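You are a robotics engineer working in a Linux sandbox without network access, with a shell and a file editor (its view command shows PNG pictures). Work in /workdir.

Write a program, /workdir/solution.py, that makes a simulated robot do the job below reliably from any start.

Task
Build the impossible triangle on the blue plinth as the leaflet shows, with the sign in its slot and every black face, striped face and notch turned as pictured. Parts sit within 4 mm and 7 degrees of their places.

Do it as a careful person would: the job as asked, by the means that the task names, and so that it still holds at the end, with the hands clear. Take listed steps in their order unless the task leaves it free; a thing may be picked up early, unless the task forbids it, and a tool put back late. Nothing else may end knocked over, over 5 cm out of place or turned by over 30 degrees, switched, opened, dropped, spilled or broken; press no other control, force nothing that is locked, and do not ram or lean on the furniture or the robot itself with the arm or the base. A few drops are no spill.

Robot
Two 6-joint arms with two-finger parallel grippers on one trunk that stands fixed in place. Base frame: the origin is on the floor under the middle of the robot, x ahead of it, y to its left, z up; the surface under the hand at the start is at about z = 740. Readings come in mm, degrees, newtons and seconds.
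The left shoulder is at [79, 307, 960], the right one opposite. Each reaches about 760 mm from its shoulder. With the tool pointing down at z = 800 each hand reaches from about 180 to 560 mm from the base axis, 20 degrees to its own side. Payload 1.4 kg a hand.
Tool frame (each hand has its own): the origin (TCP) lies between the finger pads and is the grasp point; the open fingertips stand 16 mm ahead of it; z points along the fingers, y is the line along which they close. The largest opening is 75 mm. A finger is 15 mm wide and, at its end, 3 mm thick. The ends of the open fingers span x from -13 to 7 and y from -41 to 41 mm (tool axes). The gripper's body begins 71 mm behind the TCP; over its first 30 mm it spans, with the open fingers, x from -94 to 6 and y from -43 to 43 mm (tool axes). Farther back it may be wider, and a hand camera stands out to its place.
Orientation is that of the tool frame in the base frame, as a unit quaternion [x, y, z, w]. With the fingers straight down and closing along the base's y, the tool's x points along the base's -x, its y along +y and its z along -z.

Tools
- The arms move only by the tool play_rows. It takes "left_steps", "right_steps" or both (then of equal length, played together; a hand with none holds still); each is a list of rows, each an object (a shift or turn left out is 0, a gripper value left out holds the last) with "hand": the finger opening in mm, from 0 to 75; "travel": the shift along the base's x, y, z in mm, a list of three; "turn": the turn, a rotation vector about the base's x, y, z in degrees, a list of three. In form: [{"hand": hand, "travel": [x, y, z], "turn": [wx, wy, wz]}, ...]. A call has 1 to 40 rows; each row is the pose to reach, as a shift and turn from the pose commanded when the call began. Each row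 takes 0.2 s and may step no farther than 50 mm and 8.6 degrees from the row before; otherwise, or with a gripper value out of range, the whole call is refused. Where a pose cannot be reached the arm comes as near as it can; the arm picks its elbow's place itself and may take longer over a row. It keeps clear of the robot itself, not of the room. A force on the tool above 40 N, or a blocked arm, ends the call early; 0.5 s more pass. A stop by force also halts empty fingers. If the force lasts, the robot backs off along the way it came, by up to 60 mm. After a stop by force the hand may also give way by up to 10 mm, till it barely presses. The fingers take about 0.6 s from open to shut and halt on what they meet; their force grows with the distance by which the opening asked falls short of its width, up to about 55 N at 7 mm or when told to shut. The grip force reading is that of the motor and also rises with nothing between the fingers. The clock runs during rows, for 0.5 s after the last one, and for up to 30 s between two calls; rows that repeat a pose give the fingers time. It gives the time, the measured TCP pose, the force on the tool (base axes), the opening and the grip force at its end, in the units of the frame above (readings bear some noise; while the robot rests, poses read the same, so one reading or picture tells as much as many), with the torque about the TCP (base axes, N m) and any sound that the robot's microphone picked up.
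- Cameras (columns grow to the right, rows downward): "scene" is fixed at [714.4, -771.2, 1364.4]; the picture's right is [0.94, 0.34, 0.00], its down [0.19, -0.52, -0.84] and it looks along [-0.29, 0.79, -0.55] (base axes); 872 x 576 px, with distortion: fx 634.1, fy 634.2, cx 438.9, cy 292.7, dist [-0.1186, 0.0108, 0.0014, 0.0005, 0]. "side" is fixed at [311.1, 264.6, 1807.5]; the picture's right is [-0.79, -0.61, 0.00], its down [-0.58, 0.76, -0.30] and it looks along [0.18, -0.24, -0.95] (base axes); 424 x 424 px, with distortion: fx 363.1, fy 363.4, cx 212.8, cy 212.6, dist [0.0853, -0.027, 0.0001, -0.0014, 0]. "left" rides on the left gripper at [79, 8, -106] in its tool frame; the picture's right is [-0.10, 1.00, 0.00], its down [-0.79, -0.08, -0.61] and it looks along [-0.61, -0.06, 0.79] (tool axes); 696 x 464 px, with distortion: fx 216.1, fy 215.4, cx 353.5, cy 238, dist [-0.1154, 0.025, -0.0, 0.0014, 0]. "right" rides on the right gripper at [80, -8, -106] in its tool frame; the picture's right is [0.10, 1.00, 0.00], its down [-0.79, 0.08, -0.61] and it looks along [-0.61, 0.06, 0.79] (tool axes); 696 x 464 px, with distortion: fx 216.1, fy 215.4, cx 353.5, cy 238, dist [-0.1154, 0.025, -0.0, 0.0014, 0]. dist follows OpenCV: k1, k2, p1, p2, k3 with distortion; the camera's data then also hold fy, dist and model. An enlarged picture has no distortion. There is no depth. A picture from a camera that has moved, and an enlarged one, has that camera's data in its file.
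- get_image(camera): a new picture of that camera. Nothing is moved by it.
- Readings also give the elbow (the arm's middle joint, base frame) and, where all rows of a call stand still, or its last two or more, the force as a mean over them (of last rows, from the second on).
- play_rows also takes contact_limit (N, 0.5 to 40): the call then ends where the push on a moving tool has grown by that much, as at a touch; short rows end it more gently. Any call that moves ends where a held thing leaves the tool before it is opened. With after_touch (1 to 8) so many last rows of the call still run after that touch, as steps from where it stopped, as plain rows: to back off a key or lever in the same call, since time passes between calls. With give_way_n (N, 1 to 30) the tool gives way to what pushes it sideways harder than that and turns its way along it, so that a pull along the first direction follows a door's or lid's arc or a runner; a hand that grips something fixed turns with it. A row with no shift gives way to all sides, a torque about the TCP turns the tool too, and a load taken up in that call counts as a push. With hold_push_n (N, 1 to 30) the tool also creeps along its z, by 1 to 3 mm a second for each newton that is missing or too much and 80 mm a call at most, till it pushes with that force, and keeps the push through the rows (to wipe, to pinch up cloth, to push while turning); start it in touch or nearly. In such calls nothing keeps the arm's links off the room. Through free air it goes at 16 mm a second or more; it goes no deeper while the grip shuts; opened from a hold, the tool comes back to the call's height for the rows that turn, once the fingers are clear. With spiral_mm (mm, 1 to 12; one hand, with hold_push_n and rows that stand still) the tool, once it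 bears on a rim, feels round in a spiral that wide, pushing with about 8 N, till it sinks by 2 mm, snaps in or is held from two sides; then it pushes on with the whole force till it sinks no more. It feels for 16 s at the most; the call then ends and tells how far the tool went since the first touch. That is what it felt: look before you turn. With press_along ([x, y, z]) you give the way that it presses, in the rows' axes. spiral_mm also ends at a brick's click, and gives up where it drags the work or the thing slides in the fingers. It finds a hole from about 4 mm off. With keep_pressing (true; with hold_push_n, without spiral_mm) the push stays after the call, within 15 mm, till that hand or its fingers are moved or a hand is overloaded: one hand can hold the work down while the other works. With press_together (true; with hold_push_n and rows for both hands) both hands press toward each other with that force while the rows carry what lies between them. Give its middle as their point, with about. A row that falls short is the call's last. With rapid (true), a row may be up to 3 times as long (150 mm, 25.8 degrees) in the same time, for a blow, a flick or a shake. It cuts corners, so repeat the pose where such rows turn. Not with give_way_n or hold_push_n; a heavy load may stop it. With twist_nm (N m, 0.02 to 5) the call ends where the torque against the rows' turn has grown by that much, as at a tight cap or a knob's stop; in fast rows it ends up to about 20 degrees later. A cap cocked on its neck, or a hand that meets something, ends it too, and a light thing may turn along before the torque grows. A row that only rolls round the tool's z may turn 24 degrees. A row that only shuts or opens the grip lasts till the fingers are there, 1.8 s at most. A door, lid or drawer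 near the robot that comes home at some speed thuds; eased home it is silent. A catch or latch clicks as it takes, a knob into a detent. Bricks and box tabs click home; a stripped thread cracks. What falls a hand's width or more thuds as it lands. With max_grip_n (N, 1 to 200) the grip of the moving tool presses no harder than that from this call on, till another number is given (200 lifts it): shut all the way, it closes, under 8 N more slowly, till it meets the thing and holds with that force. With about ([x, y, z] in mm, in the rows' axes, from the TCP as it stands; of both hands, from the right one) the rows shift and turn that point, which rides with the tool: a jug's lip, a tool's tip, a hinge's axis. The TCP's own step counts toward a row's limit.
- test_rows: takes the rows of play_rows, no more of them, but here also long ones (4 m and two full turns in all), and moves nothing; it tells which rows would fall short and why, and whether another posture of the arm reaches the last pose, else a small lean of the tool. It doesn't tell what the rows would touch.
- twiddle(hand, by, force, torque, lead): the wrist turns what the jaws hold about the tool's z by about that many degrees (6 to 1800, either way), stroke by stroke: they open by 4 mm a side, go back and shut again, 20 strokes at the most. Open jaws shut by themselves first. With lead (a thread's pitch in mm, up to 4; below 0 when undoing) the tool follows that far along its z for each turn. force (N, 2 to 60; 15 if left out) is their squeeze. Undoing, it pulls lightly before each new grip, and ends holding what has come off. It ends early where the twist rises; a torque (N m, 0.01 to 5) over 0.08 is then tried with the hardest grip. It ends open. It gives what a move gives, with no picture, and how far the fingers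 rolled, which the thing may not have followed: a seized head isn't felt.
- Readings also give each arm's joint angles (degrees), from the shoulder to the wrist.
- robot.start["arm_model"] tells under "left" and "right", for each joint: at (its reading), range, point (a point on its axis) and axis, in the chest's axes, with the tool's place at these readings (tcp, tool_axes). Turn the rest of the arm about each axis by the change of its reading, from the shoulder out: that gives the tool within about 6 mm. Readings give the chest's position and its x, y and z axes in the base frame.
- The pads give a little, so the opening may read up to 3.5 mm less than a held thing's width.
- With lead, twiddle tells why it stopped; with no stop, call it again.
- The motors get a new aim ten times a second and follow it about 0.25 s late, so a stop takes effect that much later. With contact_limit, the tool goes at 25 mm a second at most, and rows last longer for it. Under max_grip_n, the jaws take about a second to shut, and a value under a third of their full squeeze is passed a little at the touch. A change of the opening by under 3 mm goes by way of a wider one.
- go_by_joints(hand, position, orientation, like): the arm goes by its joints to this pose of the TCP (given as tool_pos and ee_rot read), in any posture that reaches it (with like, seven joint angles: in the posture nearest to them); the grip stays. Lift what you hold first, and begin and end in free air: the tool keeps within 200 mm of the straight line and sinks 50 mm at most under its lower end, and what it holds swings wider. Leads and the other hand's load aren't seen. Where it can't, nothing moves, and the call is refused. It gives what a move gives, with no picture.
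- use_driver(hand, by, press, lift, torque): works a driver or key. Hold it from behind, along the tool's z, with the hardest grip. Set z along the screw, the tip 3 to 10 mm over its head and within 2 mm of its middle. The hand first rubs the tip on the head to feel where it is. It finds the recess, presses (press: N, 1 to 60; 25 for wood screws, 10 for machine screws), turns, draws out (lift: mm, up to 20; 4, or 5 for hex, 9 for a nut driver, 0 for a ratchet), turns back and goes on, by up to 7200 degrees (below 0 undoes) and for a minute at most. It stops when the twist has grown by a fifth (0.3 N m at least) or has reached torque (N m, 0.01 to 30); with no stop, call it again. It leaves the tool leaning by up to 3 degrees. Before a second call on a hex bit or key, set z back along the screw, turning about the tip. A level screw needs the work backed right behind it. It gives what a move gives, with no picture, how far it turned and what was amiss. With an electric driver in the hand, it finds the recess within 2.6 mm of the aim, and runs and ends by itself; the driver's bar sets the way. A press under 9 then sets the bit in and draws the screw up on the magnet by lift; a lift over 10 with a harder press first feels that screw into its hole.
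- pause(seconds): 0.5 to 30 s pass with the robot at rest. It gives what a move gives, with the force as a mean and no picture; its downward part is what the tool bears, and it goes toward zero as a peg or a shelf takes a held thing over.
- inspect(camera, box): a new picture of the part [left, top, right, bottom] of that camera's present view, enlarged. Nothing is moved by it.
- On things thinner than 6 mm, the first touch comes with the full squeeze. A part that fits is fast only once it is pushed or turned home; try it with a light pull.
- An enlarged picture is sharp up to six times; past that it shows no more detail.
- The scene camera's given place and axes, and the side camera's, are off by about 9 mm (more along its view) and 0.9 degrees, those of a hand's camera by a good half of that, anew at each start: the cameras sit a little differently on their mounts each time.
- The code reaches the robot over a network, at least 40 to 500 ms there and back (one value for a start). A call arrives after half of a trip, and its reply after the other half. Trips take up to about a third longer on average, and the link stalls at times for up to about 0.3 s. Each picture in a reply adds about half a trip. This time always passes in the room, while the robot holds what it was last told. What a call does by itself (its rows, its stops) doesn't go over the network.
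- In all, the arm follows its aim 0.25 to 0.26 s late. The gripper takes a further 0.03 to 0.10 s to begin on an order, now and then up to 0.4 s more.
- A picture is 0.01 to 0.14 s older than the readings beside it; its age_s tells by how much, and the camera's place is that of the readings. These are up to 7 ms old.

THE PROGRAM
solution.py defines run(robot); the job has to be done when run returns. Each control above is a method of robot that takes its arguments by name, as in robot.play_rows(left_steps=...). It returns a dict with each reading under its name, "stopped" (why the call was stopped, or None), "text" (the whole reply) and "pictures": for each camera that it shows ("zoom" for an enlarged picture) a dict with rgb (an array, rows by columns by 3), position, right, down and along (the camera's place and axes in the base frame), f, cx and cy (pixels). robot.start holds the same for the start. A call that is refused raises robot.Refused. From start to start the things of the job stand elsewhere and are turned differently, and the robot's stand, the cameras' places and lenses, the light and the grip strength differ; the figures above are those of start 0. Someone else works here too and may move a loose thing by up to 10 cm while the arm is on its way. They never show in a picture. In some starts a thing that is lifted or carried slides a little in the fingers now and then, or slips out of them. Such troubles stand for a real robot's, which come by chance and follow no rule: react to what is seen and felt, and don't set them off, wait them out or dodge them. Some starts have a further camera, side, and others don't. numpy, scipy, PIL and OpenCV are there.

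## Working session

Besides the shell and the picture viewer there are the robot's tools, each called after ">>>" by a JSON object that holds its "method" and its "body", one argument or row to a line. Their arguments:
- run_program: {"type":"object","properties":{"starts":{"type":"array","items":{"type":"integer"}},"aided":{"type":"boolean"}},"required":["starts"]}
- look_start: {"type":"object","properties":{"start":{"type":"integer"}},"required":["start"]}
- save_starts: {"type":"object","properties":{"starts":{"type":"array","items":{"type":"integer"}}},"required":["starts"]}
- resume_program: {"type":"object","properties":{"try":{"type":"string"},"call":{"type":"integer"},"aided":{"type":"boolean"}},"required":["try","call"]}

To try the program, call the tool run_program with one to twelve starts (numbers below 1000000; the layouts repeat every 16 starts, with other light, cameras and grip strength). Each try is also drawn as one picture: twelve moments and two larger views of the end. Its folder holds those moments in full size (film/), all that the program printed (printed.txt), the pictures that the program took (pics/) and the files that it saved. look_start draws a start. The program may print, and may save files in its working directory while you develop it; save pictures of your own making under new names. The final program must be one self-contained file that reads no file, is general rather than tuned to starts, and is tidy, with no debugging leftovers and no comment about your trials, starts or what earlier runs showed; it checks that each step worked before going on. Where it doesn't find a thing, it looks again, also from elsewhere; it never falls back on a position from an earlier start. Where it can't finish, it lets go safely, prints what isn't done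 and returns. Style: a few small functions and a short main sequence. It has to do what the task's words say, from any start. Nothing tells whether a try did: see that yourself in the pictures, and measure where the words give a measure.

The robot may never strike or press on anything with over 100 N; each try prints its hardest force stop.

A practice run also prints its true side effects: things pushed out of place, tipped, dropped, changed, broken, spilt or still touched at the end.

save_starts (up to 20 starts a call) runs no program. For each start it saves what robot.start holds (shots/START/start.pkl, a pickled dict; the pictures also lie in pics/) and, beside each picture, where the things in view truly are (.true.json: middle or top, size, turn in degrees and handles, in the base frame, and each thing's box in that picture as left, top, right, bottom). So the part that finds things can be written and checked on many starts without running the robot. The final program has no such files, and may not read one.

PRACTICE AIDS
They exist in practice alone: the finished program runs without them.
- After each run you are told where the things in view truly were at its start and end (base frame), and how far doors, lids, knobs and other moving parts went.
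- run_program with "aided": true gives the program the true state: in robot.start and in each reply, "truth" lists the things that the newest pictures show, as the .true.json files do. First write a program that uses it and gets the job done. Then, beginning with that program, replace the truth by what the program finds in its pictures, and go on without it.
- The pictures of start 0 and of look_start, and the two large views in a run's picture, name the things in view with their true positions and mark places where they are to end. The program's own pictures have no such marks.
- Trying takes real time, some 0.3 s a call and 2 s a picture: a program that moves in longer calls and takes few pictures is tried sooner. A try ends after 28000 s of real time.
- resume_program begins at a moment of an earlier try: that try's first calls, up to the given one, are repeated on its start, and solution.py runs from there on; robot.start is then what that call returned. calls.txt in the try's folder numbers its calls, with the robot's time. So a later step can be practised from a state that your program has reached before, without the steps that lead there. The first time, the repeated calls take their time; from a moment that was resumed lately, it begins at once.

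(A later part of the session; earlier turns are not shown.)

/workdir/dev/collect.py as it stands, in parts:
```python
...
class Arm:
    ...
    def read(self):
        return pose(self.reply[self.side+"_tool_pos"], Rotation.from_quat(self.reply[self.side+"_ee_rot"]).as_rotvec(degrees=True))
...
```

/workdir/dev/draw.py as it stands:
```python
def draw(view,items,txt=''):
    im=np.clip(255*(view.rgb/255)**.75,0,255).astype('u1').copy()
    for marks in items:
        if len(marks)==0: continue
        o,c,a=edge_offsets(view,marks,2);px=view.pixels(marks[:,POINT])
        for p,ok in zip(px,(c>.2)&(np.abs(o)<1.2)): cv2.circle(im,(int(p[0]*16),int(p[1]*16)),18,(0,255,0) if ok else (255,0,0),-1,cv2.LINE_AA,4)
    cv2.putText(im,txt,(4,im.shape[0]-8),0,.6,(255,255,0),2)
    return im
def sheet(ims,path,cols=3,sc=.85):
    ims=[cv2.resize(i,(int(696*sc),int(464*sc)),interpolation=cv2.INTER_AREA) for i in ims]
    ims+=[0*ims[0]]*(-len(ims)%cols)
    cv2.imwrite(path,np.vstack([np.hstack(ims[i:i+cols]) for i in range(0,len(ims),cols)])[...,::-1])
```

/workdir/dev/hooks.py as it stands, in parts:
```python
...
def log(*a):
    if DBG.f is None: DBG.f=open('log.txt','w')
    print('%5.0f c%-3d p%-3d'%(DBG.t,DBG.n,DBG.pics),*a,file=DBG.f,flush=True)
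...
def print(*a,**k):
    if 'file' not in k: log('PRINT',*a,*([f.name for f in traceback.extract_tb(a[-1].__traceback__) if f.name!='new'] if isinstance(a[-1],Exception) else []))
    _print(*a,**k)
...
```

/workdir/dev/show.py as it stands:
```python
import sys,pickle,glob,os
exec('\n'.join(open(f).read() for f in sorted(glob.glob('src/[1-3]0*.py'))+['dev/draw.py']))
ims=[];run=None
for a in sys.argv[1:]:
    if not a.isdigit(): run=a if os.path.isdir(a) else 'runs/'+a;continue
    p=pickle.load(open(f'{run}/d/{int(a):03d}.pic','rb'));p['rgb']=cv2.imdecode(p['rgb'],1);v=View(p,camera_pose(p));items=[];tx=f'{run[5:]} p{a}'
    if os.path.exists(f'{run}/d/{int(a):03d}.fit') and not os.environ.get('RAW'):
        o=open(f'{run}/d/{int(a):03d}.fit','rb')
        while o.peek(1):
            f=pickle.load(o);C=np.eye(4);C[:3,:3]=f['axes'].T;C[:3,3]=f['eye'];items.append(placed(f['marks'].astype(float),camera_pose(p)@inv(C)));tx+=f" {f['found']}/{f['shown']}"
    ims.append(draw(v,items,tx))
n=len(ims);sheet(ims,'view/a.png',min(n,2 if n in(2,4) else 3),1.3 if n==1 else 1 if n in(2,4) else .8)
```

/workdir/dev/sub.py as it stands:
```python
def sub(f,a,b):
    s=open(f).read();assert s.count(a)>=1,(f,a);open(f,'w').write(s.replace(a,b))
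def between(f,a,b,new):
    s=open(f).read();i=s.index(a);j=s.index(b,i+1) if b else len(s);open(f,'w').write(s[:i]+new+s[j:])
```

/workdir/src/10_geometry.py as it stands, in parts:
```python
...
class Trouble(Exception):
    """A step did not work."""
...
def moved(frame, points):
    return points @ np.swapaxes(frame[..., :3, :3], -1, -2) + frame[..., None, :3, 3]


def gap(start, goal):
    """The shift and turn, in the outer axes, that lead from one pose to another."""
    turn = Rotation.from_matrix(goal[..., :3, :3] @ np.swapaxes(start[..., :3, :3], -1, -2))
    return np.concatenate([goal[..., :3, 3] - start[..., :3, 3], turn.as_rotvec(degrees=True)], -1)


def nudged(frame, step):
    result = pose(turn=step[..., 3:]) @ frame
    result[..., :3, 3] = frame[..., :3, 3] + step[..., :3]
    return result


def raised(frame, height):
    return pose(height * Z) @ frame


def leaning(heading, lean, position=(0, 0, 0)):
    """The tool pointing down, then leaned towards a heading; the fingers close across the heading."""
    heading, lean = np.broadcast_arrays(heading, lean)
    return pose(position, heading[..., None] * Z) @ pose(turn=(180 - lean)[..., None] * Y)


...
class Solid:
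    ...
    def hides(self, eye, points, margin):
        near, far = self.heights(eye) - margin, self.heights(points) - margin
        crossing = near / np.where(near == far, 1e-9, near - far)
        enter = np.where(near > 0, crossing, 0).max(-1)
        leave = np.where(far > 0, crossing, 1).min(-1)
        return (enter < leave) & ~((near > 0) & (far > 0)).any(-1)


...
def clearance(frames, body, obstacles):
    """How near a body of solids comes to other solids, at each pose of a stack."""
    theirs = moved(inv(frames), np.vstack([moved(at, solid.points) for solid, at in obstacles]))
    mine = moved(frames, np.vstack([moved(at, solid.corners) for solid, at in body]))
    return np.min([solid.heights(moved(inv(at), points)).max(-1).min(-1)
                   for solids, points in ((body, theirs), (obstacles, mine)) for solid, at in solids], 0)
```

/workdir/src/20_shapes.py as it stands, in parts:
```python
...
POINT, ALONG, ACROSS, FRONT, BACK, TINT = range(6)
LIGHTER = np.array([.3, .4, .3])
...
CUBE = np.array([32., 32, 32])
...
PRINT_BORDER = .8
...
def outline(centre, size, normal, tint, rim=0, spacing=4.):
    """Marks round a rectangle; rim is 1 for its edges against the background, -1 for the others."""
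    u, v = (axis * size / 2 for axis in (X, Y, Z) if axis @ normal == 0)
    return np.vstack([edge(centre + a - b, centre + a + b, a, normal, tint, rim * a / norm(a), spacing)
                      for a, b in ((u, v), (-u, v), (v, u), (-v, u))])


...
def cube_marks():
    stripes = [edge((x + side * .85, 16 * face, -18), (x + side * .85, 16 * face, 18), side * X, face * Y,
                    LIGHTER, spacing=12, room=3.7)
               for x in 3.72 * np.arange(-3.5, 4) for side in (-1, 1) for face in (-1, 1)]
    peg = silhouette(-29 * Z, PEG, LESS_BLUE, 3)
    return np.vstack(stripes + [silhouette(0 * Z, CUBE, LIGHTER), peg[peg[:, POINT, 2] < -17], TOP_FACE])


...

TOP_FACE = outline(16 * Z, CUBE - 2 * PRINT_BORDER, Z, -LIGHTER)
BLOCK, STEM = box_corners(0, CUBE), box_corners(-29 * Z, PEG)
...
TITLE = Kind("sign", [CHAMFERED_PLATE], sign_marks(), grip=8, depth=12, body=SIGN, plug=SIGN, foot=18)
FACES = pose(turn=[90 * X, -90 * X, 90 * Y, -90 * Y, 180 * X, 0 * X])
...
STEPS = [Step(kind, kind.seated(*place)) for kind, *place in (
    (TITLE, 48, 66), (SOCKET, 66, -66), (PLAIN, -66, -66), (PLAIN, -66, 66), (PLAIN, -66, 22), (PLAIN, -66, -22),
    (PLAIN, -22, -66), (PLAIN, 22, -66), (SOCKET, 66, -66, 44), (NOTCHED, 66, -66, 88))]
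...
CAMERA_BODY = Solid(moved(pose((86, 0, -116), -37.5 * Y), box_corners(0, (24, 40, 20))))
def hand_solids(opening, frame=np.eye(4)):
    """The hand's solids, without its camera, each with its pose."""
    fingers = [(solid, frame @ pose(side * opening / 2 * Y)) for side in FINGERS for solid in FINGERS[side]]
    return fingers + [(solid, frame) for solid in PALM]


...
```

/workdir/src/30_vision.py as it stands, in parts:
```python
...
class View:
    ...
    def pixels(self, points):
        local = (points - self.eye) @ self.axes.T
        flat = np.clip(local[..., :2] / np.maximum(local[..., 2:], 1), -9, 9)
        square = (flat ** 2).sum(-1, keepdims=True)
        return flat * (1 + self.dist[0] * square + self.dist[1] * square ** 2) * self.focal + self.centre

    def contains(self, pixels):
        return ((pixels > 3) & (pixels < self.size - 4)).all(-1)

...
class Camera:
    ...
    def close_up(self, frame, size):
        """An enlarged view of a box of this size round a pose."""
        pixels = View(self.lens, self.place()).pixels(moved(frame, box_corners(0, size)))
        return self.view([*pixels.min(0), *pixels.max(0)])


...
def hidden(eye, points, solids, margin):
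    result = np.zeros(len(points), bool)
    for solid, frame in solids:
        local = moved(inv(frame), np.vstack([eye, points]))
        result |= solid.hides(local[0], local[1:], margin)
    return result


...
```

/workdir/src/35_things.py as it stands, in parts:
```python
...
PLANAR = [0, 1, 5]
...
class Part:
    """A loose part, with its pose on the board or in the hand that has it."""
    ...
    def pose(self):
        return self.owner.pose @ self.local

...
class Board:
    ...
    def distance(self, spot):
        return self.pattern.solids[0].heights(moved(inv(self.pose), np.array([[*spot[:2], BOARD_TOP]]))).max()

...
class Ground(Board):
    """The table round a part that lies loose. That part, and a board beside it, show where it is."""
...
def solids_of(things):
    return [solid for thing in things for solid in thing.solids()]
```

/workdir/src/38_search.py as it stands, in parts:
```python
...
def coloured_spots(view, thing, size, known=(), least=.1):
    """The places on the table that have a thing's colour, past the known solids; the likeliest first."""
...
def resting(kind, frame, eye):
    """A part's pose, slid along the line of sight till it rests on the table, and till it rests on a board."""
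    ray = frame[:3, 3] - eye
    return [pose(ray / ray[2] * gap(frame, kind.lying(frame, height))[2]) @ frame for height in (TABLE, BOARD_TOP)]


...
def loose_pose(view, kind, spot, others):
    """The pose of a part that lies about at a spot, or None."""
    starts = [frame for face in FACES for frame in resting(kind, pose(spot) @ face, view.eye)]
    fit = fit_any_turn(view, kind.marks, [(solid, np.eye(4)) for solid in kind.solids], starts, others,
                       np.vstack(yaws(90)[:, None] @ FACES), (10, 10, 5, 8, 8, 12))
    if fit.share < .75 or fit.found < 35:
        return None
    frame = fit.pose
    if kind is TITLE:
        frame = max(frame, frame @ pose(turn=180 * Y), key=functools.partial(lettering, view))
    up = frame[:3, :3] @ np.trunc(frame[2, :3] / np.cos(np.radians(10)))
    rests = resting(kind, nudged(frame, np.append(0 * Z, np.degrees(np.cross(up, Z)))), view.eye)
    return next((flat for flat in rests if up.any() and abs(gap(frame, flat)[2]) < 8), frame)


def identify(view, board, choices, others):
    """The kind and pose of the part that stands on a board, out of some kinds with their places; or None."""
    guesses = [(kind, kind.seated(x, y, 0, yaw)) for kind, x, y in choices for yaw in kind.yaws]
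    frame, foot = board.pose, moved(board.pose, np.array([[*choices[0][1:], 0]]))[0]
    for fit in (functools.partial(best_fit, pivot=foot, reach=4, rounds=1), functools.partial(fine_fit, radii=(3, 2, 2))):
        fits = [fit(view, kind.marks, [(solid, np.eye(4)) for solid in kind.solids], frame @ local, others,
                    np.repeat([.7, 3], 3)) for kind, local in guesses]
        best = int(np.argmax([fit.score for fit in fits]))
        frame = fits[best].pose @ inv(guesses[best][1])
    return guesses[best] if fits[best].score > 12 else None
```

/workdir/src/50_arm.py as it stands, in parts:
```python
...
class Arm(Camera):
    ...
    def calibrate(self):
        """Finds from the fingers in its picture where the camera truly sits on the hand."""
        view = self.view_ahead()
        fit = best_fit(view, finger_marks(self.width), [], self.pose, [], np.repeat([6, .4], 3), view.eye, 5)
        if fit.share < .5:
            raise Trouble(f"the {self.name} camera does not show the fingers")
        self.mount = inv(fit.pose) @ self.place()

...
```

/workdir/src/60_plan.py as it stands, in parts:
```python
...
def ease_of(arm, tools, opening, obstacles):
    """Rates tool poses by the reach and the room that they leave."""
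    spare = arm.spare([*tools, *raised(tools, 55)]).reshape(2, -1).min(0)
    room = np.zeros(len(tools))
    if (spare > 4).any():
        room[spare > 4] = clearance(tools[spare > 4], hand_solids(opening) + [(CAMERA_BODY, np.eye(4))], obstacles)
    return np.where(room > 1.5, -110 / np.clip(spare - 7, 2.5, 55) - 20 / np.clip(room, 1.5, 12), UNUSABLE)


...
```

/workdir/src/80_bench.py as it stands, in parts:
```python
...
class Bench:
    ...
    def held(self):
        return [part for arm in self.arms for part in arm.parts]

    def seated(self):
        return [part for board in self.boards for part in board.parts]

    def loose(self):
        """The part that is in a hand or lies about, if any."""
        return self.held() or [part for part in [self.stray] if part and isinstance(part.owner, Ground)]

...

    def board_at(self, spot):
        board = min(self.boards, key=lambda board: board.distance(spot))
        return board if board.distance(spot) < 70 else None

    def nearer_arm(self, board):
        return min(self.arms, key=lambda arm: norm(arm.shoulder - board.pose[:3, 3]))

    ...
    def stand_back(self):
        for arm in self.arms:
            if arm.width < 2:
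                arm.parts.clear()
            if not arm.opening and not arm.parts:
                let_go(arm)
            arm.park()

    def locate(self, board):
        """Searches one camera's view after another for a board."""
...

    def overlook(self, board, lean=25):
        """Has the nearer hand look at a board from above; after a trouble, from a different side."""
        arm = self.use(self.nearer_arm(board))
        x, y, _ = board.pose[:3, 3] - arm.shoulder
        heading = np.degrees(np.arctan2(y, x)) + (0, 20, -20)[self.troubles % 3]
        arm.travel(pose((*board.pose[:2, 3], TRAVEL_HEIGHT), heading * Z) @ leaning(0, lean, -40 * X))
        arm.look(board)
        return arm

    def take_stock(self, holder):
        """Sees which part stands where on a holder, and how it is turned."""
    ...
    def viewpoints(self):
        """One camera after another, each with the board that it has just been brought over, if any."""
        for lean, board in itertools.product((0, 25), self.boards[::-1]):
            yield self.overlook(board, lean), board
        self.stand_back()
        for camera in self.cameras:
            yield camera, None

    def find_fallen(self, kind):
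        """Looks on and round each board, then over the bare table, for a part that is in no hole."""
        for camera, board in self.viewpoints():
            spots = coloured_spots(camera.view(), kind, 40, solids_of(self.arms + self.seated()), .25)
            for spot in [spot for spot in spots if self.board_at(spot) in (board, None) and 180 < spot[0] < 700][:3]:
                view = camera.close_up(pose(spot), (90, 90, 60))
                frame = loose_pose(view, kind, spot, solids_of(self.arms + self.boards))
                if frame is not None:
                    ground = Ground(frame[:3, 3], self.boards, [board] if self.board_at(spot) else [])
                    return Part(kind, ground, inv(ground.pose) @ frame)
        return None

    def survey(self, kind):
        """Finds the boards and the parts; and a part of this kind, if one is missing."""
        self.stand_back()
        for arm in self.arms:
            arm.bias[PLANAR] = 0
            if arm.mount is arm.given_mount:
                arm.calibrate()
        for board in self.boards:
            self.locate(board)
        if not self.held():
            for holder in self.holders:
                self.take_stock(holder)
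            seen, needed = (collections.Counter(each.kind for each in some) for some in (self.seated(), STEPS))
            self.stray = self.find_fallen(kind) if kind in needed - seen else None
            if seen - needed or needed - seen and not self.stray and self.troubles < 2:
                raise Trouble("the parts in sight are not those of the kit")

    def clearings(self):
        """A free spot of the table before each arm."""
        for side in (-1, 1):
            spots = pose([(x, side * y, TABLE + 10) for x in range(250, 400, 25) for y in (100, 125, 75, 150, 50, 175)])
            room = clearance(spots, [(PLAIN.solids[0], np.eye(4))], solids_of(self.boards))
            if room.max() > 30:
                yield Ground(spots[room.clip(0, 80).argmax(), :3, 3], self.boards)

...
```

```bash
cd /workdir && cat > dev/R <<'EOF'
#!/bin/bash
# recovery summary: R run starts...
r=$1; shift
for s in "$@"; do echo == $s; /workdir/dev/L ${r}_start$s 'DROP|FALLEN|GRASP|DETOUR|PRINT (Tr|No)|SOUND|STOCK| any [34]' | awk '/DROP/{p=1} p' | grep -v 'fake drop' | sed -E 's/ c[0-9]+//; s/worked build build (add_part )?//; s/ cube//; s/merit //; s/PRINT Trouble://; s/fallen part/ground/; s/(any) [0-9]+ (\[[^]]*\] [0-9]+ [0-9]+ [0-9.]+).*/\1 \2/; s/([0-9]{2})\.[0-9]\b/\1/g; /STOCK/s/\([^)]*\)//g' | awk '/STOCK/{if(q){print q " |" substr($0,index($0,"STOCK")+5);q=""}else q=$0;next}{print}' | cut -c1-120; done
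EOF
chmod +x dev/R; dev/R 028 0 1 2 3 5 7 8
```

```text
== 0
 69 p17 DROPPED socket [18 -85]
 91 p25 STOCK no pl pl si so | pl pl pl
 114 p30 any [347 218 756] 78 92 0.85
 114 p30 FALLEN [347 221 756] peg [-0.2 -1.0 -0.0] y [1.0 -0.2 0.0]
 114 p30 GRASP socket left -52 head 0 lean -80 w 32
 114 p30 DETOUR ground [250 -100 756] peg [-0.0 -1.0 -0.0]
 164 p35  the ground is not where it was pick pick take_hold look
 190 p43 STOCK no pl pl si so | pl pl pl pl
 213 p48 any [339 220 756] 103 121 0.85
 213 p48 FALLEN [341 223 756] peg [-0.1 -1.0 0.0] y [-1.0 0.1 -0.0]
 213 p48 GRASP socket left -59 head 180 lean -65 w 32
 213 p48 DETOUR ground [250 100 756] peg [-0.5 -0.9 -0.0]
 280 p54 GRASP socket left -44 head 0 lean 50 w 32
 280 p54 DETOUR holder [424 335 792] peg [-0.0 -0.0 -1.0]
 352 p70  the socket is not as it should be plug_in press look measure
 360 p76 GRASP socket left -18 head 0 lean 50 w 32
 360 p76 DETOUR holder [437 346 792] peg [-0.0 -0.0 -1.0]
 415 p87  the socket is not as it should be plug_in press look measure
 424 p93 GRASP socket left -19 head 0 lean 50 w 32
 424 p93 DETOUR holder [435 346 792] peg [-0.0 -0.0 -1.0]
 479 p104  the socket is not as it should be plug_in press look measure
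 503 p105 PRINT Not done: socket
== 1
 63 p18 DROPPED socket [-90 15]
 84 p26 STOCK no pl pl si so | pl pl pl pl
 107 p31 any [433 306 756] 33 36 0.92
 107 p32 any [495 339 756] 61 74 0.82
 107 p32 FALLEN [493 286 793] peg [-0.0 0.2 -1.0] y [0.1 -1.0 -0.2]
 107 p32 GRASP socket left -18 head 90 lean 25 w 32
== 2
 65 p19 DROPPED sign [20 -10]
 85 p27 STOCK no pl pl so | pl pl pl pl so
 114 p34 any [594 -314 743] 72 73 0.99
 114 p34 FALLEN [581 -315 767] peg [1.0 0.1 -0.0] y [0.0 0.0 1.0]
 114 p34 GRASP sign right -114 head 90 lean -80 w 50
 114 p34 DETOUR ground [250 100 743] peg [-0.0 1.0 -0.0]
 165 p43 GRASP sign right -59 head 90 lean -35 w 50
 182 p47  the ground is not where it was pick pick take_hold steer look
 199 p55 STOCK no pl pl so | pl pl pl pl so
 218 p60 any [258 91 743] 73 73 1.00
 218 p60 FALLEN [258 88 743] peg [0.0 1.0 0.0] y [0.0 -0.0 1.0]
 218 p60 GRASP sign right -59 head 90 lean -35 w 50
 289 p81 GRASP socket right -10 head 0 lean 25 w 32
 316 p86 DROPPED socket [-87 23]
 334 p94 STOCK no pl pl | pl pl pl pl so
 354 p99 any [331 289 756] 56 76 0.74
 371 p102 any [636 -315 756] 0 0 0.00
 388 p105 any [650 63 756] 0 0 0.00
 388 p106 any [522 121 756] 8 16 0.50
 388 p107 any [432 26 756] 6 12 0.50
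 418 p110 any [684 -123 756] 50 70 0.71
 418 p111 any [411 347 756] 42 42 1.00
 418 p111 FALLEN [396 291 793] peg [0.0 0.0 -1.0] y [-0.8 -0.6 -0.0]
 418 p111 GRASP socket left -12 head 270 lean 25 w 32
== 3
 74 p17 DROPPED sign [-28 68]
 97 p25 STOCK no pl pl so | pl pl pl pl so
 129 p32 any [527 -307 743] 31 36 0.86
 163 p39 any [533 -315 743] 44 58 0.76
 163 p39 FALLEN [508 -306 767] peg [-0.9 0.4 -0.0] y [-0.0 0.0 1.0]
 163 p39 GRASP sign right -82 head 270 lean 100 w 50
 163 p39 DETOUR ground [250 -100 743] peg [-0.0 -1.0 -0.0]
 215 p45 GRASP sign left -68 head 90 lean -65 w 50
 215 p45 DETOUR ground [250 -100 743] peg [-0.9 -0.5 -0.0]
 274 p53 GRASP sign left -54 head 270 lean 55 w 50
== 5
 67 p19 DROPPED socket [-56 15]
 86 p27 STOCK no pl pl si | pl pl pl pl so
 117 p34 any [372 -80 756] 156 164 0.95
 117 p34 FALLEN [385 -67 756] peg [-0.2 1.0 -0.0] y [-0.0 0.0 1.0]
 117 p34 GRASP socket right -32 head 90 lean -40 w 32
 206 p55 GRASP socket right -9.4 head 0 lean 25 w 32
 236 p62 GRASP plain left -10 head 90 lean 30 w 32
 264 p67 SOUND heard: thud
 268 p67 DROPPED plain [18 -43]
 286 p75 STOCK no pl pl si | pl pl pl so
 307 p80 any [454 205 756] 57 65 0.88
 307 p80 FALLEN [443 184 759] peg [0.0 -0.0 -1.0] y [-0.7 0.7 -0.0]
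 307 p80 GRASP plain left -10 head 270 lean 25 w 32
 379 p105  the plain is not as it should be measure
 403 p116 STOCK no pl pl si | pl pl pl so
 416 p118 GRASP plain left -10 head 270 lean 25 w 32
 429 p121  the plain is not as it should be pick pick take_hold measure
 448 p129 STOCK no pl pl si | pl pl pl so
 461 p131 GRASP socket right -8.9 head 0 lean 20 w 32
 499 p138 GRASP plain left -13 head 270 lean 25 w 32
 515 p141  the plain is not as it should be pick pick take_hold measure
 532 p149 STOCK no pl pl si | pl pl pl so
 545 p151 GRASP plain left -9.9 head 270 lean 25 w 32
 558 p154  the plain is not as it should be pick pick take_hold measure
 565 p154 GRASP socket right -9.4 head 0 lean 25 w 32
 600 p161 PRINT Not done: plain
== 7
 55 p17 DROPPED socket [-86 -1.5]
 72 p25 STOCK no pl pl si so | pl pl pl pl
 92 p30 any [418 367 756] 123 148 0.83
 92 p30 FALLEN [420 360 756] peg [-0.8 0.6 -0.0] y [0.6 0.8 -0.0]
 92 p30 GRASP socket left -57 head 0 lean 100 w 32
 92 p30 DETOUR ground [250 100 756] peg [-0.5 -0.9 -0.0]
 148 p36  the left arm was stopped: out of reach set_down push play
 155 p42 GRASP socket left -60 head 0 lean 100 w 32
 155 p42 DETOUR ground [250 100 756] peg [0.0 1.0 -0.0]
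 192 p43 GRASP socket left -50 head 0 lean 90 w 32
 192 p43 DETOUR ground [250 100 756] peg [-0.5 -0.9 -0.0]
 240 p49 GRASP socket left -34 head 0 lean 50 w 32
== 8
 62 p17 DROPPED socket [12 -19]
 82 p25 STOCK no pl pl si so | pl pl pl pl
 104 p30 any [516 509 756] 110 118 0.93
 104 p30 FALLEN [517 502 756] peg [-0.1 1.0 -0.0] y [1.0 0.1 0.0]
 104 p30 GRASP socket left -44 head 180 lean -70 w 32
 104 p30 DETOUR ground [250 -100 756] peg [-0.0 -1.0 -0.0]
 179 p38 GRASP socket left -30 head 180 lean -40 w 32
 248 p57 GRASP socket left -8.6 head 270 lean 20 w 32
 279 p64 GRASP plain left -8.9 head 90 lean 20 w 32
 306 p69 DROPPED plain [42 15]
 326 p77 STOCK no pl pl si so | pl pl pl
 347 p82 any [483 304 756] 94 113 0.83
 347 p82 FALLEN [477 302 780] peg [1.0 0.2 -0.0] y [0.0 -0.0 1.0]
 347 p82 GRASP plain left -48 head 90 lean -65 w 32
 347 p82 DETOUR ground [250 150 756] peg [-0.5 -0.9 -0.0]
 408 p89 GRASP plain left -32 head 270 lean 50 w 32
 500 p111 GRASP socket left -8.8 head 270 lean 20 w 32
```

```bash
cd /workdir && python3 dev/show.py 028_start0 35 70 028_start2 47 028_start5 83 86 && cp view/a.png view/b.png && RAW=1 python3 dev/show.py 028_start5 80 028_start1 31 028_start3 32 && python3 -c "
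import cv2,numpy as np
cv2.imwrite('view/a.png',np.vstack([cv2.imread('view/b.png'),cv2.imread('view/a.png')]))"; awk '$1>=307 && $1<=380' runs/028_start5/log.txt | grep -E 'fit 4|meas|slide|press' | tail -22 | sed -E 's/ +/ /g' | cut -c1-110
```

```text
 339 c158 p86 fit 424 95 120 0.79 [ 1.4 -1.3 -1.4 -0.1 1.3 0.2]
 339 c158 p86 meas [-1.1 -0.1 2.1 0.7 1.0 -0.6]
 343 c162 p89 fit 424 95 120 0.79 [ 0.0 0.0 0.0 0.0 -0.1 0.1]
 343 c162 p89 meas [-0.0 0.0 -0.0 -0.1 -0.0 -0.0]
 350 c167 p92 fit 424 95 110 0.86 [ 0.0 0.0 0.0 0.0 -0.0 -0.0]
 350 c167 p92 meas [ 0.0 0.0 -0.0 -0.0 -0.0 0.0]
 350 c167 p92 slide c [-4.5 3.0 -5.1] tilt [ 8.0 6.7 0.4] dq [-0.0 0.4 0.0 -0.2 -0.1] elb 110
 352 c170 p94 fit 424 96 107 0.90 [ 0.0 -0.0 0.0 -0.0 -0.1 -0.0]
 352 c170 p94 meas [-0.0 0.0 -0.0 -0.0 -0.0 0.0]
 352 c170 p94 slide c [ 8.1 12.4 -10.9] tilt [ 6.3 5.7 0.8] dq [-0.1 0.1 0.3 0.0 0.2] elb 111
 355 c172 p95 fit 424 95 120 0.79 [ 0.0 -0.0 -0.0 0.0 0.1 0.0]
 355 c172 p95 meas [ 0.0 -0.0 0.0 0.0 0.1 -0.0]
 359 c175 p97 fit 424 97 120 0.81 [-0.0 0.0 0.0 -0.0 -0.1 0.0]
 359 c175 p97 meas [ 0.0 0.0 -0.0 -0.0 -0.0 -0.0]
 369 c182 p101 fit 424 96 109 0.88 [-0.0 0.0 0.0 0.0 -0.1 -0.0]
 369 c182 p101 meas [-0.0 0.0 -0.0 -0.0 -0.0 0.1]
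 369 c182 p101 slide c [-0.8 2.9 -5.4] tilt [ 7.5 6.7 -0.1] dq [-0.1 0.4 -0.0 0.2 -0.1] elb 115
 375 c185 p103 fit 424 94 104 0.90 [ 0.0 0.0 0.0 0.1 -0.1 -0.0]
 375 c185 p103 meas [-0.0 0.0 -0.0 -0.1 -0.0 0.1]
 375 c185 p103 press c [ 2.1 5.2 -20.6] tilt [ 0.2 -1.3 0.4] dq [-0.2 0.2 -0.0 -0.2 -0.2] elb 102
 379 c189 p105 fit 424 24 120 0.20 [ -7.0 8.7 0.5 -11.7 -21.6 0.4]
 379 c189 p105 PRINT Trouble: the plain cube is not as it should be worked build build add_part measure
```

View /workdir/view/a.png

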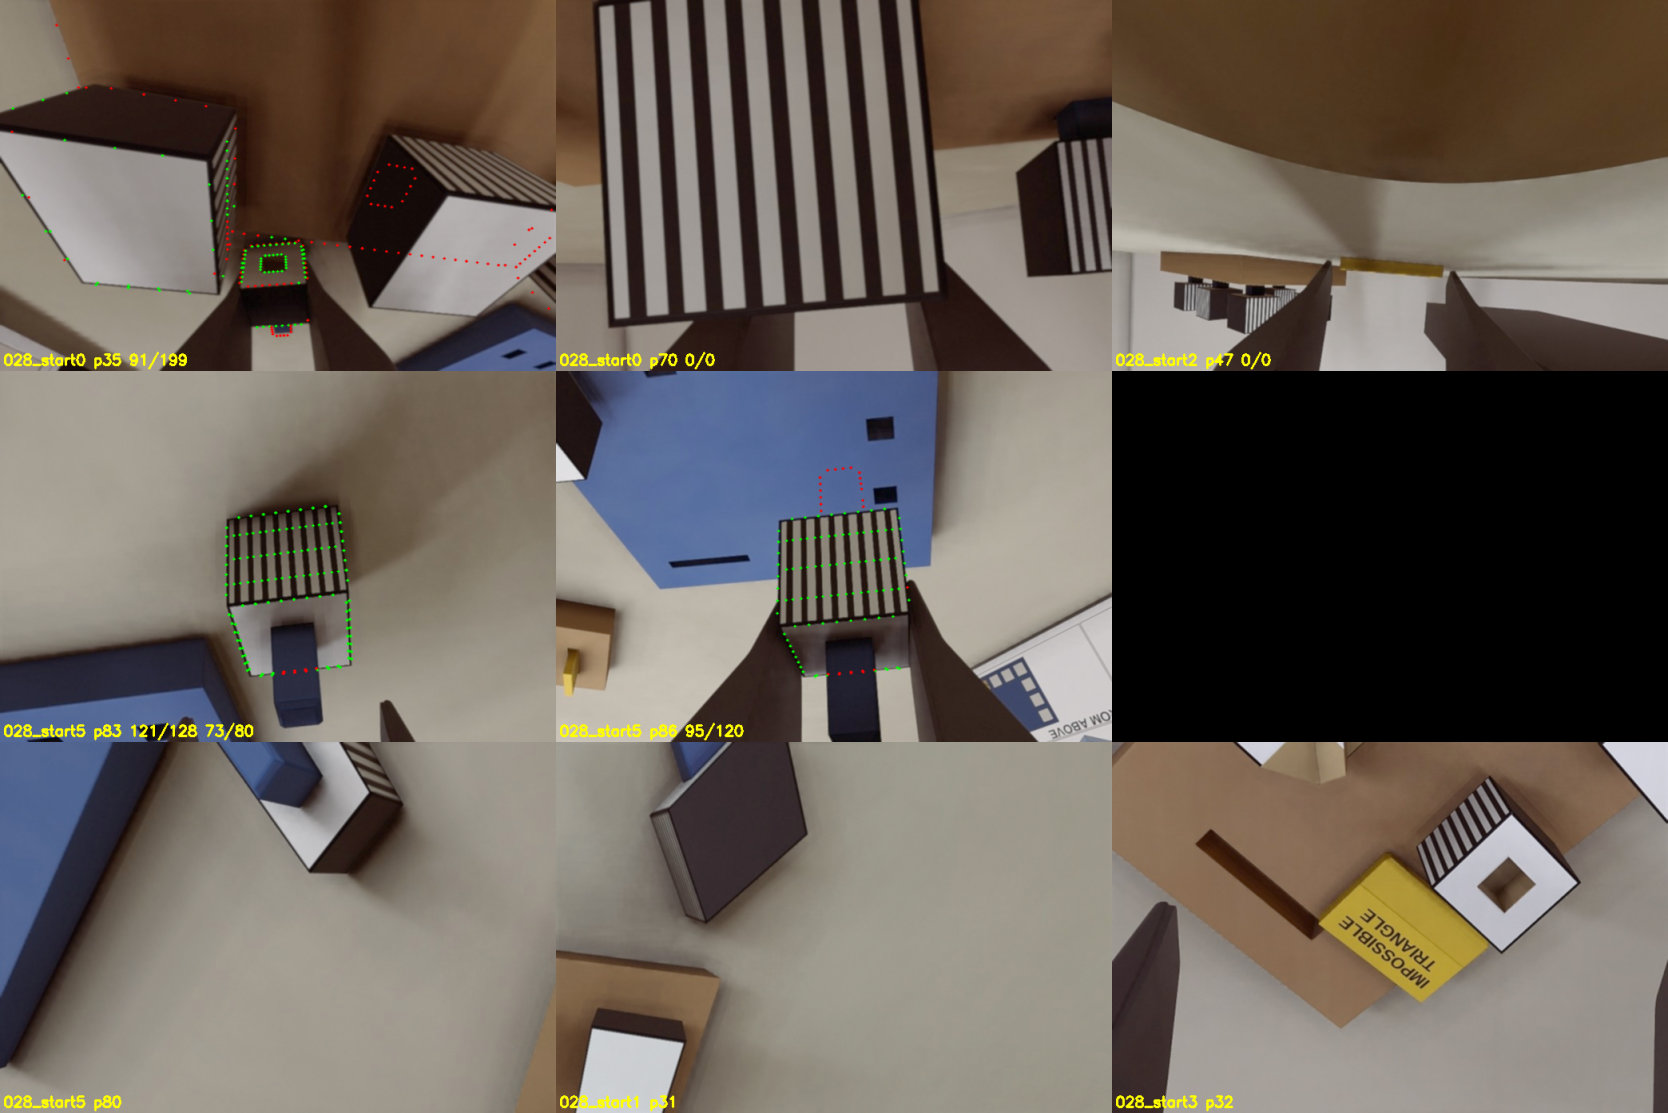

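```bash
cd /workdir && dev/R 028 6 | grep -v any; dev/L 028_start0 ident | awk '$1>80 && $1<95' | tail -5; python3 dev/show.py 028_start0 23 25
```

```text
== 6
 61 p17 DROPPED socket [-82 -71]
 78 p25 STOCK no pl pl si | pl pl pl pl so
 167 p40 FALLEN [506 389 792] peg [0.0 0.0 -1.0] y [0.9 -0.4 0.0]
 167 p40 GRASP socket left -12 head 90 lean 30 w 32
 184 p43  the socket is not as it should be pick pick take_hold measure
 200 p51 STOCK no pl pl si | pl pl pl pl so
 219 p57 FALLEN [506 389 793] peg [0.0 -0.0 -1.0] y [0.9 -0.4 0.0]
 219 p57 GRASP socket left -12 head 90 lean 25 w 32
 283 p77 GRASP socket left -10 head 90 lean 35 w 32
 289 p78  the holder is not where it was pick pick take_hold look
 305 p86 STOCK no pl pl si | pl pl pl pl
 441 p109 FALLEN [236 -394 745] peg [-0.0 -0.0 1.0] y [-0.4 0.9 0.0]
 441 p109  no hand can bring the socket to its place plan_move best_grasp
 477 p117 STOCK no pl pl si | pl pl pl pl
 571 p135 FALLEN [496 -547 797] peg [-0.2 1.0 -0.1] y [-1.0 -0.2 -0.0]
 571 p135 GRASP socket right -46 head 180 lean 100 w 32
 571 p135 DETOUR ground [250 100 756] peg [-0.5 -0.9 -0.0]
 609 p136  the ground is not where it was pick pick take_hold look
 626 p144 STOCK no pl pl si | pl pl pl pl
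 757 p167 FALLEN [236 -394 744] peg [0.0 0.0 -1.0] y [-0.4 0.9 0.0]
 757 p167  no hand can bring the socket to its place plan_move best_grasp
 797 p175 STOCK no pl pl si | pl pl pl pl
 931 p200 FALLEN [236 -394 744] peg [0.0 0.0 -1.0] y [-0.4 0.9 0.0]
 931 p200  no hand can bring the socket to its place plan_move best_grasp
 931 p200 PRINT Not done: socket, notched cube
 91 c43 p25 ident 35 69 -103/113 -61/65 42/42 -41/43
 91 c43 p25 ident -35 -68 116/128 68/80 96/148 48/100 47/107 16/76 55/115 8/68
 91 c43 p25 ident 35 -68 120/128 74/80 100/148 54/100 61/115 22/76 53/107 14/68
 91 c43 p25 ident -35 2 -8/128 40/80 12/148 60/100 -49/107 -6/76 -33/115 6/68
 91 c43 p25 ident 35 2 42/128 2/80 22/148 -18/100 91/115 -18/76 -9/107 0/68
```

View /workdir/view/a.png

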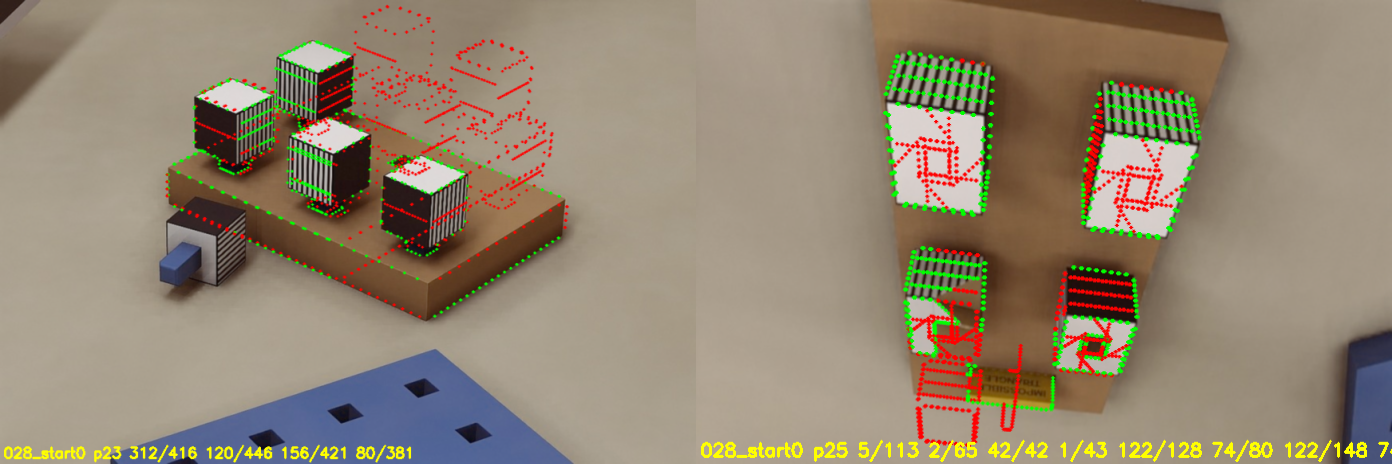

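```bash
cd /workdir && dev/L 028_start0 ident | awk '$3=="p27"' | tail -5; RAW=1 python3 dev/show.py 028_start0 27 028_start6 109 135; dev/L 028_start6 any | awk '$3=="p109" || $3=="p135"'
```

```text
 105 c47 p27 ident 35 69 74/128 24/80 -14/44 -43/43
 105 c47 p27 ident -35 -68 18/80 66/128 -2/100 46/148 -20/68 15/115 -14/76 31/107
 105 c47 p27 ident 35 -68 86/128 -10/128 66/148 -30/148 39/107 -33/115 25/115 -55/107
 105 c47 p27 ident -35 2 -114/128 -78/92 -134/148 -98/112 -93/107 -67/81 -101/115 -66/80
 105 c47 p27 ident 35 2 -36/128 12/80 -56/148 -8/100 -61/107 -30/76 -59/115 -14/68
 441 c173 p109 any 444 [248.5 -406.5 756.0] 86 89 0.97 [236.8 -394.8 745.2 -36.8 175.8 0.9]
 571 c208 p135 any 444 [524.0 -625.3 756.0] 35 43 0.81 [496.9 -547.1 797.2 69.7 -58.6 80.8]
```

View /workdir/view/a.png

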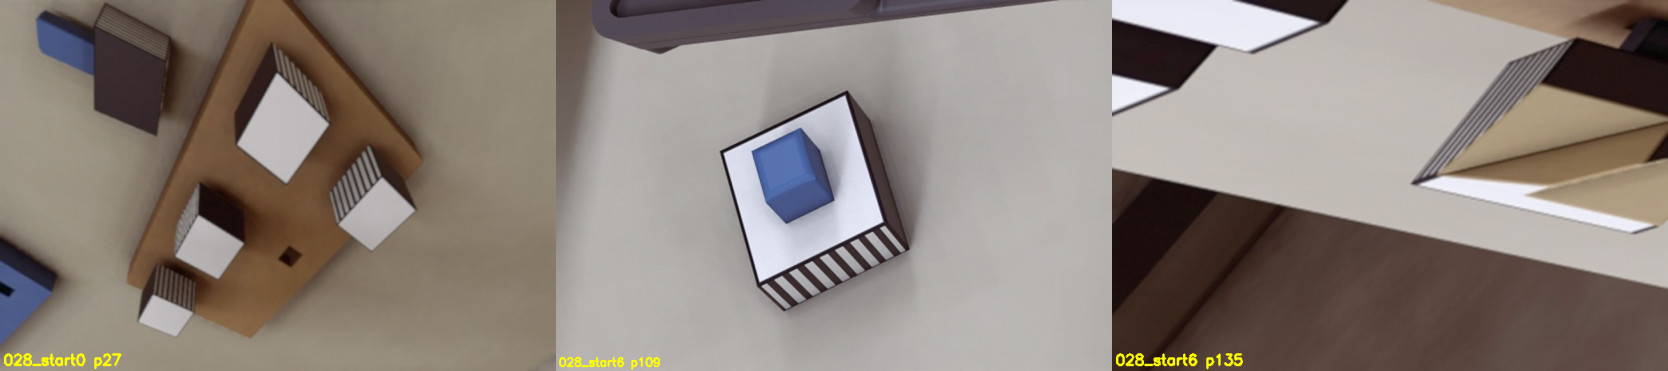

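```bash
cd /workdir && python3 dev/show.py 028_start0 26 27; awk '$3=="p26"' runs/028_start0/log.txt; dev/L 028_start0 ident | awk '$3=="p45"' | tail -5;
```

```text
  105 c46  p26      fit 1438 295 367 0.80 [ 6.8  6.6  0.8 -0.4 -0.5  1.3]
 204 c76 p45 ident 35 69 73/129 27/81 -14/42 -59/59
 204 c76 p45 ident -35 -68 0/128 48/80 -20/148 28/100 -51/107 -6/76 -33/115 -4/68
 204 c76 p45 ident 35 -68 92/128 44/80 72/148 24/100 31/115 -6/76 33/107 -8/68
 204 c76 p45 ident -35 2 -100/128 -54/80 -120/148 -74/100 -95/107 -60/76 -87/115 -50/68
 204 c76 p45 ident 35 2 -24/128 24/80 -44/148 4/100 -51/115 -18/76 -49/107 -4/68
```

View /workdir/view/a.png

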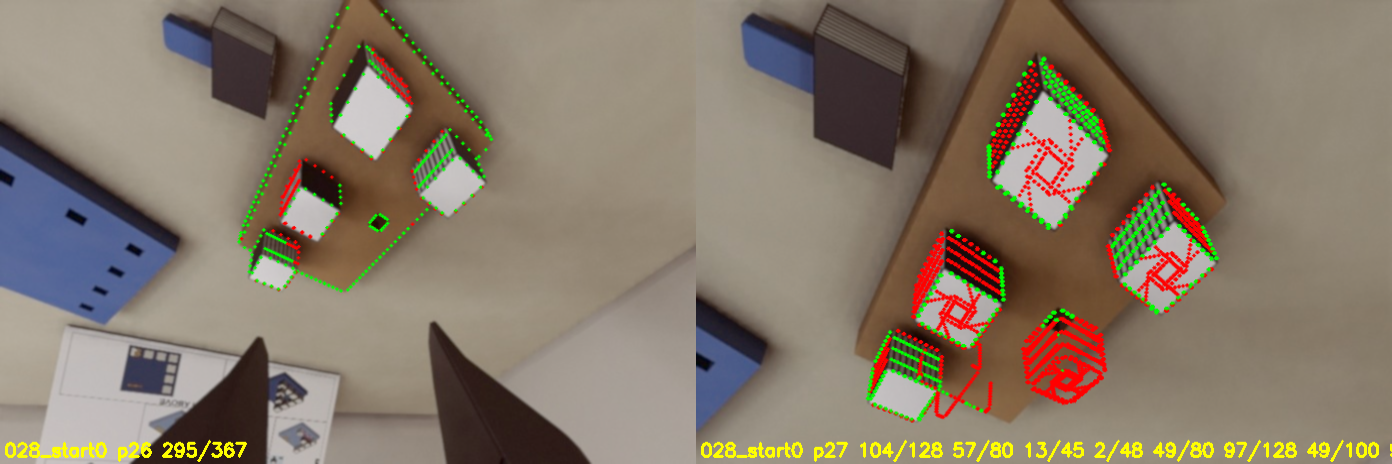

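```bash
cd /workdir && python3 - <<'EOF'
import glob,re,numpy as np
A=[]
for f in glob.glob('/workdir/runs/02[1-8]*/log.txt'):
    for l in open(f):
        if ' ident ' in l:
            v=[tuple(map(int,x.split('/'))) for x in l.split() if '/' in x];v=v[len(v)//2:] if len(v)>8 else v
            A.append(max(v)+(len(v),))
A=np.array(A)
for n in(4,8):
    a=A[A[:,2]==n];print(n,len(a),np.histogram(a[:,0],[-200,-60,-50,-40,-30,-20,-10,0,10,20,30,40,200])[0])
EOF
python3 - <<'EOF'
exec(open('/workdir/dev/sub.py').read())
f='src/20_shapes.py'
sub(f,'peg[peg[:, POINT, 2] < -17], TOP_FACE])','peg[peg[:, POINT, 2] < -17], TOP_FACE, UNDERSIDE])')
sub(f,'TOP_FACE = outline(16 * Z, CUBE - 2 * PRINT_BORDER, Z, -LIGHTER)','TOP_FACE, UNDERSIDE = (outline(16 * normal, CUBE - 2 * PRINT_BORDER, normal, -LIGHTER) for normal in (Z, -Z))')
f='src/30_vision.py'
sub(f,'''        local = moved(inv(frame), np.vstack([eye, points]))
        result |= solid.hides(local[0], local[1:], margin)''','''        result |= solid.hides(moved(inv(frame), eye), moved(inv(frame), points), margin)''')
f='src/38_search.py'
between(f,'    if fit.share < .75','def identify','''    frame, whole = fit.pose, view.contains(view.pixels(moved(fit.pose @ FACES, kind.corners))).all()
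    if fit.share < .72 or fit.found < 35 or not whole:
        return None
    if kind is TITLE:
        frame = max(frame, frame @ pose(turn=180 * Y), key=functools.partial(lettering, view))
    up = frame[:3, :3] @ np.trunc(frame[2, :3] / np.cos(np.radians(10)))
    rests = resting(kind, nudged(frame, np.append(0 * Z, np.degrees(np.cross(up, Z)))), view.eye)
    return next((flat for flat in rests if up.any() and -6 < gap(frame, flat)[2] < 12), frame)


''')
f='src/60_plan.py'
sub(f,'''    """Rates tool poses by the reach and the room that they leave."""
    spare = arm.spare([*tools, *raised(tools, 55)]).reshape(2, -1).min(0)
    room = np.zeros(len(tools))
    if (spare > 4).any():
        room[spare > 4] = clearance(tools[spare > 4], hand_solids(opening) + [(CAMERA_BODY, np.eye(4))], obstacles)
''','''    """Rates tool poses by the reach and the room that they leave; the camera has to see the fingertips."""
    spare = arm.spare([*tools, *raised(tools, 55)]).reshape(2, -1).min(0)
    fit = (spare > 4) & ~hidden(raised(tools @ arm.mount, -12)[:, :3, 3], tools[:, :3, 3], obstacles, 0)
    room = np.zeros(len(tools))
    if fit.any():
        room[fit] = clearance(tools[fit], hand_solids(opening) + [(CAMERA_BODY, np.eye(4))], obstacles)
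''')
f='src/80_bench.py'
sub(f,'def overlook(self, board, lean=25):','def overlook(self, board, lean=25, back=40):')
sub(f,'leaning(0, lean, -40 * X)','leaning(0, lean, -back * X)')
sub(f,'''        for lean, board in itertools.product((0, 25), self.boards[::-1]):
            yield self.overlook(board, lean), board''','''        for stand, board in itertools.product(((5, 110), (0, 20), (25, 40)), self.boards[::-1]):
            yield self.overlook(board, *stand), board''')
between(f,'    def find_fallen','    def clearings','''    def find_fallen(self, kind):
        """Looks on and round each board, then over the bare table, for a part that is in no hole."""
        for camera, board in self.viewpoints():
            spots = coloured_spots(camera.view(), kind, 40, solids_of(self.arms + self.seated()), .25)
            for spot in [spot for spot in spots if self.beside(spot) <= {board} and 180 < spot[0] < 700][:3]:
                view = camera.close_up(pose(spot), (100, 100, 80))
                frame = loose_pose(view, kind, spot, solids_of(self.arms + self.boards))
                if frame is None or any(norm(gap(frame, part.pose)[:3]) < 20 for part in self.seated()):
                    continue
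                if self.beside(frame[:3, 3]) <= {board}:
                    ground = Ground(frame[:3, 3], self.boards, self.beside(frame[:3, 3]))
                    return Part(kind, ground, inv(ground.pose) @ frame)
        return None

    def survey(self, kind):
        """Finds the boards and the parts; and a part of this kind, if one is missing."""
        self.stand_back()
        for arm in self.arms:
            arm.bias[PLANAR] = 0
            if arm.mount is arm.given_mount:
                arm.calibrate()
        for board in self.boards:
            self.locate(board)
        if not self.held():
            for holder in self.holders:
                self.take_stock(holder)
            seen, needed = (collections.Counter(each.kind for each in some) for some in (self.seated(), STEPS))
            self.stray = self.find_fallen(kind) if kind in needed - seen else None
            if seen - needed or len(self.seated() + self.loose()) < len(STEPS) and self.troubles < 2:
                raise Trouble("the parts in sight are not those of the kit")

''')
between(f,'    def board_at','    def nearer_arm','''    def beside(self, spot):
        """The board that is nearest to a spot, as a set; empty if none is near."""
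        board = min(self.boards, key=lambda board: board.distance(spot))
        return {board} if board.distance(spot) < 50 else set()

''')
sub(f,'for x in range(250, 400, 25) for y in (100, 125, 75, 150, 50, 175)]','for x in (280, 250, 310, 340) for y in (100, 75, 125, 50, 150)]')
sub(f,'room.clip(0, 80)','room.clip(0, 60)')
EOF
export OMP_NUM_THREADS=1; dev/M 8 9 10 11 12 13 14 15 > /tmp/before.txt; dev/build.sh dev/hooks.py && (timeout 550 python3 dev/mock.py 8 9 10 11 >/dev/null & timeout 550 python3 dev/mock.py 12 13 14 15 >/dev/null; wait); dev/M 8 9 10 11 12 13 14 15 > /tmp/after.txt; paste -d'\n' /tmp/before.txt /tmp/after.txt
```

```text
4 360 [  0   0   0   0   0  18  44   3   3  12  62 218]
8 1440 [  14   75   27    3   14    1    0    0   12   17   34 1243]
1370 lines
8: sir15/25 sol9/25 sol9/20 pll11/20 plr11/35 pll10/35 pll9/25 pll12/25 plr10/20 sor10/25 sor10/35 nor11/30 cpu 16 
8: sir15/25 sol9/25 sol9/20 pll11/20 plr11/35 pll10/30 pll10/20 pll12/25 plr10/20 sor10/25 sor10/35 nor11/30 cpu 12 
9: sir17/30 sor9/25 sol9/25 pll10/20 pll10/35 pll11/30 pll10/30 plr10/30 plr10/30 sor10/25 sol10/35 nor22/35 D nor11/35 cpu 34 
9: sir17/30 sor9/25 sol9/25 pll10/20 pll10/35 pll11/30 pll10/25 plr10/30 plr10/25 sor10/25 sol10/35 nor22/35 D nor11/35 cpu 25 
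10: sor9/25 sir20/40 sor9/25 sol10/25 sol10/25 pll10/15 pll12/30 pll10/30 pll9/20 plr10/30 plr11/20 sor10/30 sor10/35 nor14/30 cpu 50 
10: sor9/25 sir20/40 sor9/25 sol10/25 sol10/25 pll10/15 pll12/30 pll10/30 pll9/20 plr10/30 plr11/20 sor10/30 sor10/35 nor14/30 cpu 37 
11: sir17/35 sor11/20 sol9/25 pll9/15 pll10/30 pll10/30 pll10/20 plr11/25 plr11/15 sor10/30 sol10/25 nor22/15 D nol12/45 cpu 69 
11: sir17/35 sor11/20 sol9/25 pll9/15 pll10/30 pll10/30 pll10/20 plr11/25 plr11/15 sor10/30 sol10/25 nor22/15 D nol12/45 cpu 51 
12: sir16/25 sor9/20 sor9/25 pll10/20 pll13/35 pll12/40 pll10/30 plr10/30 plr10/20 sor10/25 sol10/35 nor22/20 D nor12/30 cpu 87 
12: sir16/25 sor9/20 sor9/25 pll10/20 pll13/35 pll14/35 pll10/25 plr10/30 plr10/20 sor10/25 sol10/35 nor22/20 D nor12/30 cpu 14 
13: sor9/20 sir17/30 sor9/20 sol9/25 sol9/25 pll9/20 pll11/35 pll10/30 pll10/20 plr11/30 plr11/25 sor10/30 sor10/35 nor24/30 D nor12/30 cpu 108 
13: sor9/20 sir17/30 sor9/20 sol9/25 sol9/25 pll9/20 pll11/35 pll10/30 pll10/20 plr11/30 plr11/25 sor10/30 sor10/35 nor24/30 D nor12/30 cpu 28 
14: sir17/25 sor10/25 sol10/25 pll10/25 plr11/30 pll10/35 pll10/25 pll11/30 plr11/20 sor10/30 sol10/35 nor15/30 cpu 123 
14: sir17/25 sor10/25 sol10/25 pll10/25 plr11/30 pll11/30 pll10/25 pll11/30 plr11/20 sor10/30 sol10/35 nor15/30 cpu 39 
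15: sor9/20 sir17/20 sor9/20 sor9/25 sol9/25 pll9/25 pll10/35 pll10/30 pll10/30 plr11/30 plr11/15 sor10/30 sol10/35 nor23/20 D nor12/30 cpu 143 
15: sor9/20 sir17/20 sor9/20 sor9/25 sol9/25 pll10/25 pll10/35 pll10/30 pll10/25 plr11/30 plr11/15 sor10/30 sol10/35 nor23/20 D nor12/30 cpu 54 
```

```bash
cd /workdir && python3 - <<'EOF'
import glob,re,numpy as np
for f in sorted(glob.glob('/workdir/runs/02[1-8]*/log.txt')):
    d=0
    for l in open(f):
        if 'DROPPED sign' in l: d='dropped'
        if 'placed' in l and not d: d='placed'
        if ' ident 35 69' in l:
            v=[tuple(map(int,x.split('/'))) for x in l.split() if '/' in x]
            if 0<=max(v)[0]<22: print(f[14:-8],d,' '.join(l.split()[2:]))
EOF
python3 - <<'EOF'
exec(open('/workdir/dev/sub.py').read())
sub('src/60_plan.py','[:, :3, 3], tools[:, :3, 3], obstacles, 0)','[:, :3, 3], raised(tools, 10)[:, :3, 3], obstacles, 0)')
sub('src/38_search.py','fits[best].score > 12','fits[best].found > 12 + .36 * fits[best].shown')
EOF
```

```text
022_start35 placed p231 ident 35 69 -125/129 -79/81 0/38 -50/50
022_start35 placed p231 ident 35 69 -119/129 -79/81 1/37 -50/50
026_start0 0 p27 ident 35 69 -8/128 20/80 -30/44 -47/47
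026_start0 0 p67 ident 35 69 -108/128 -66/80 12/36 -42/42
026_start0 0 p67 ident 35 69 -93/113 -57/69 11/35 -41/41
028_start2 dropped p27 ident 35 69 -108/128 -68/80 0/40 -24/40
028_start2 dropped p27 ident 35 69 -117/131 -77/83 10/46 -20/40
```

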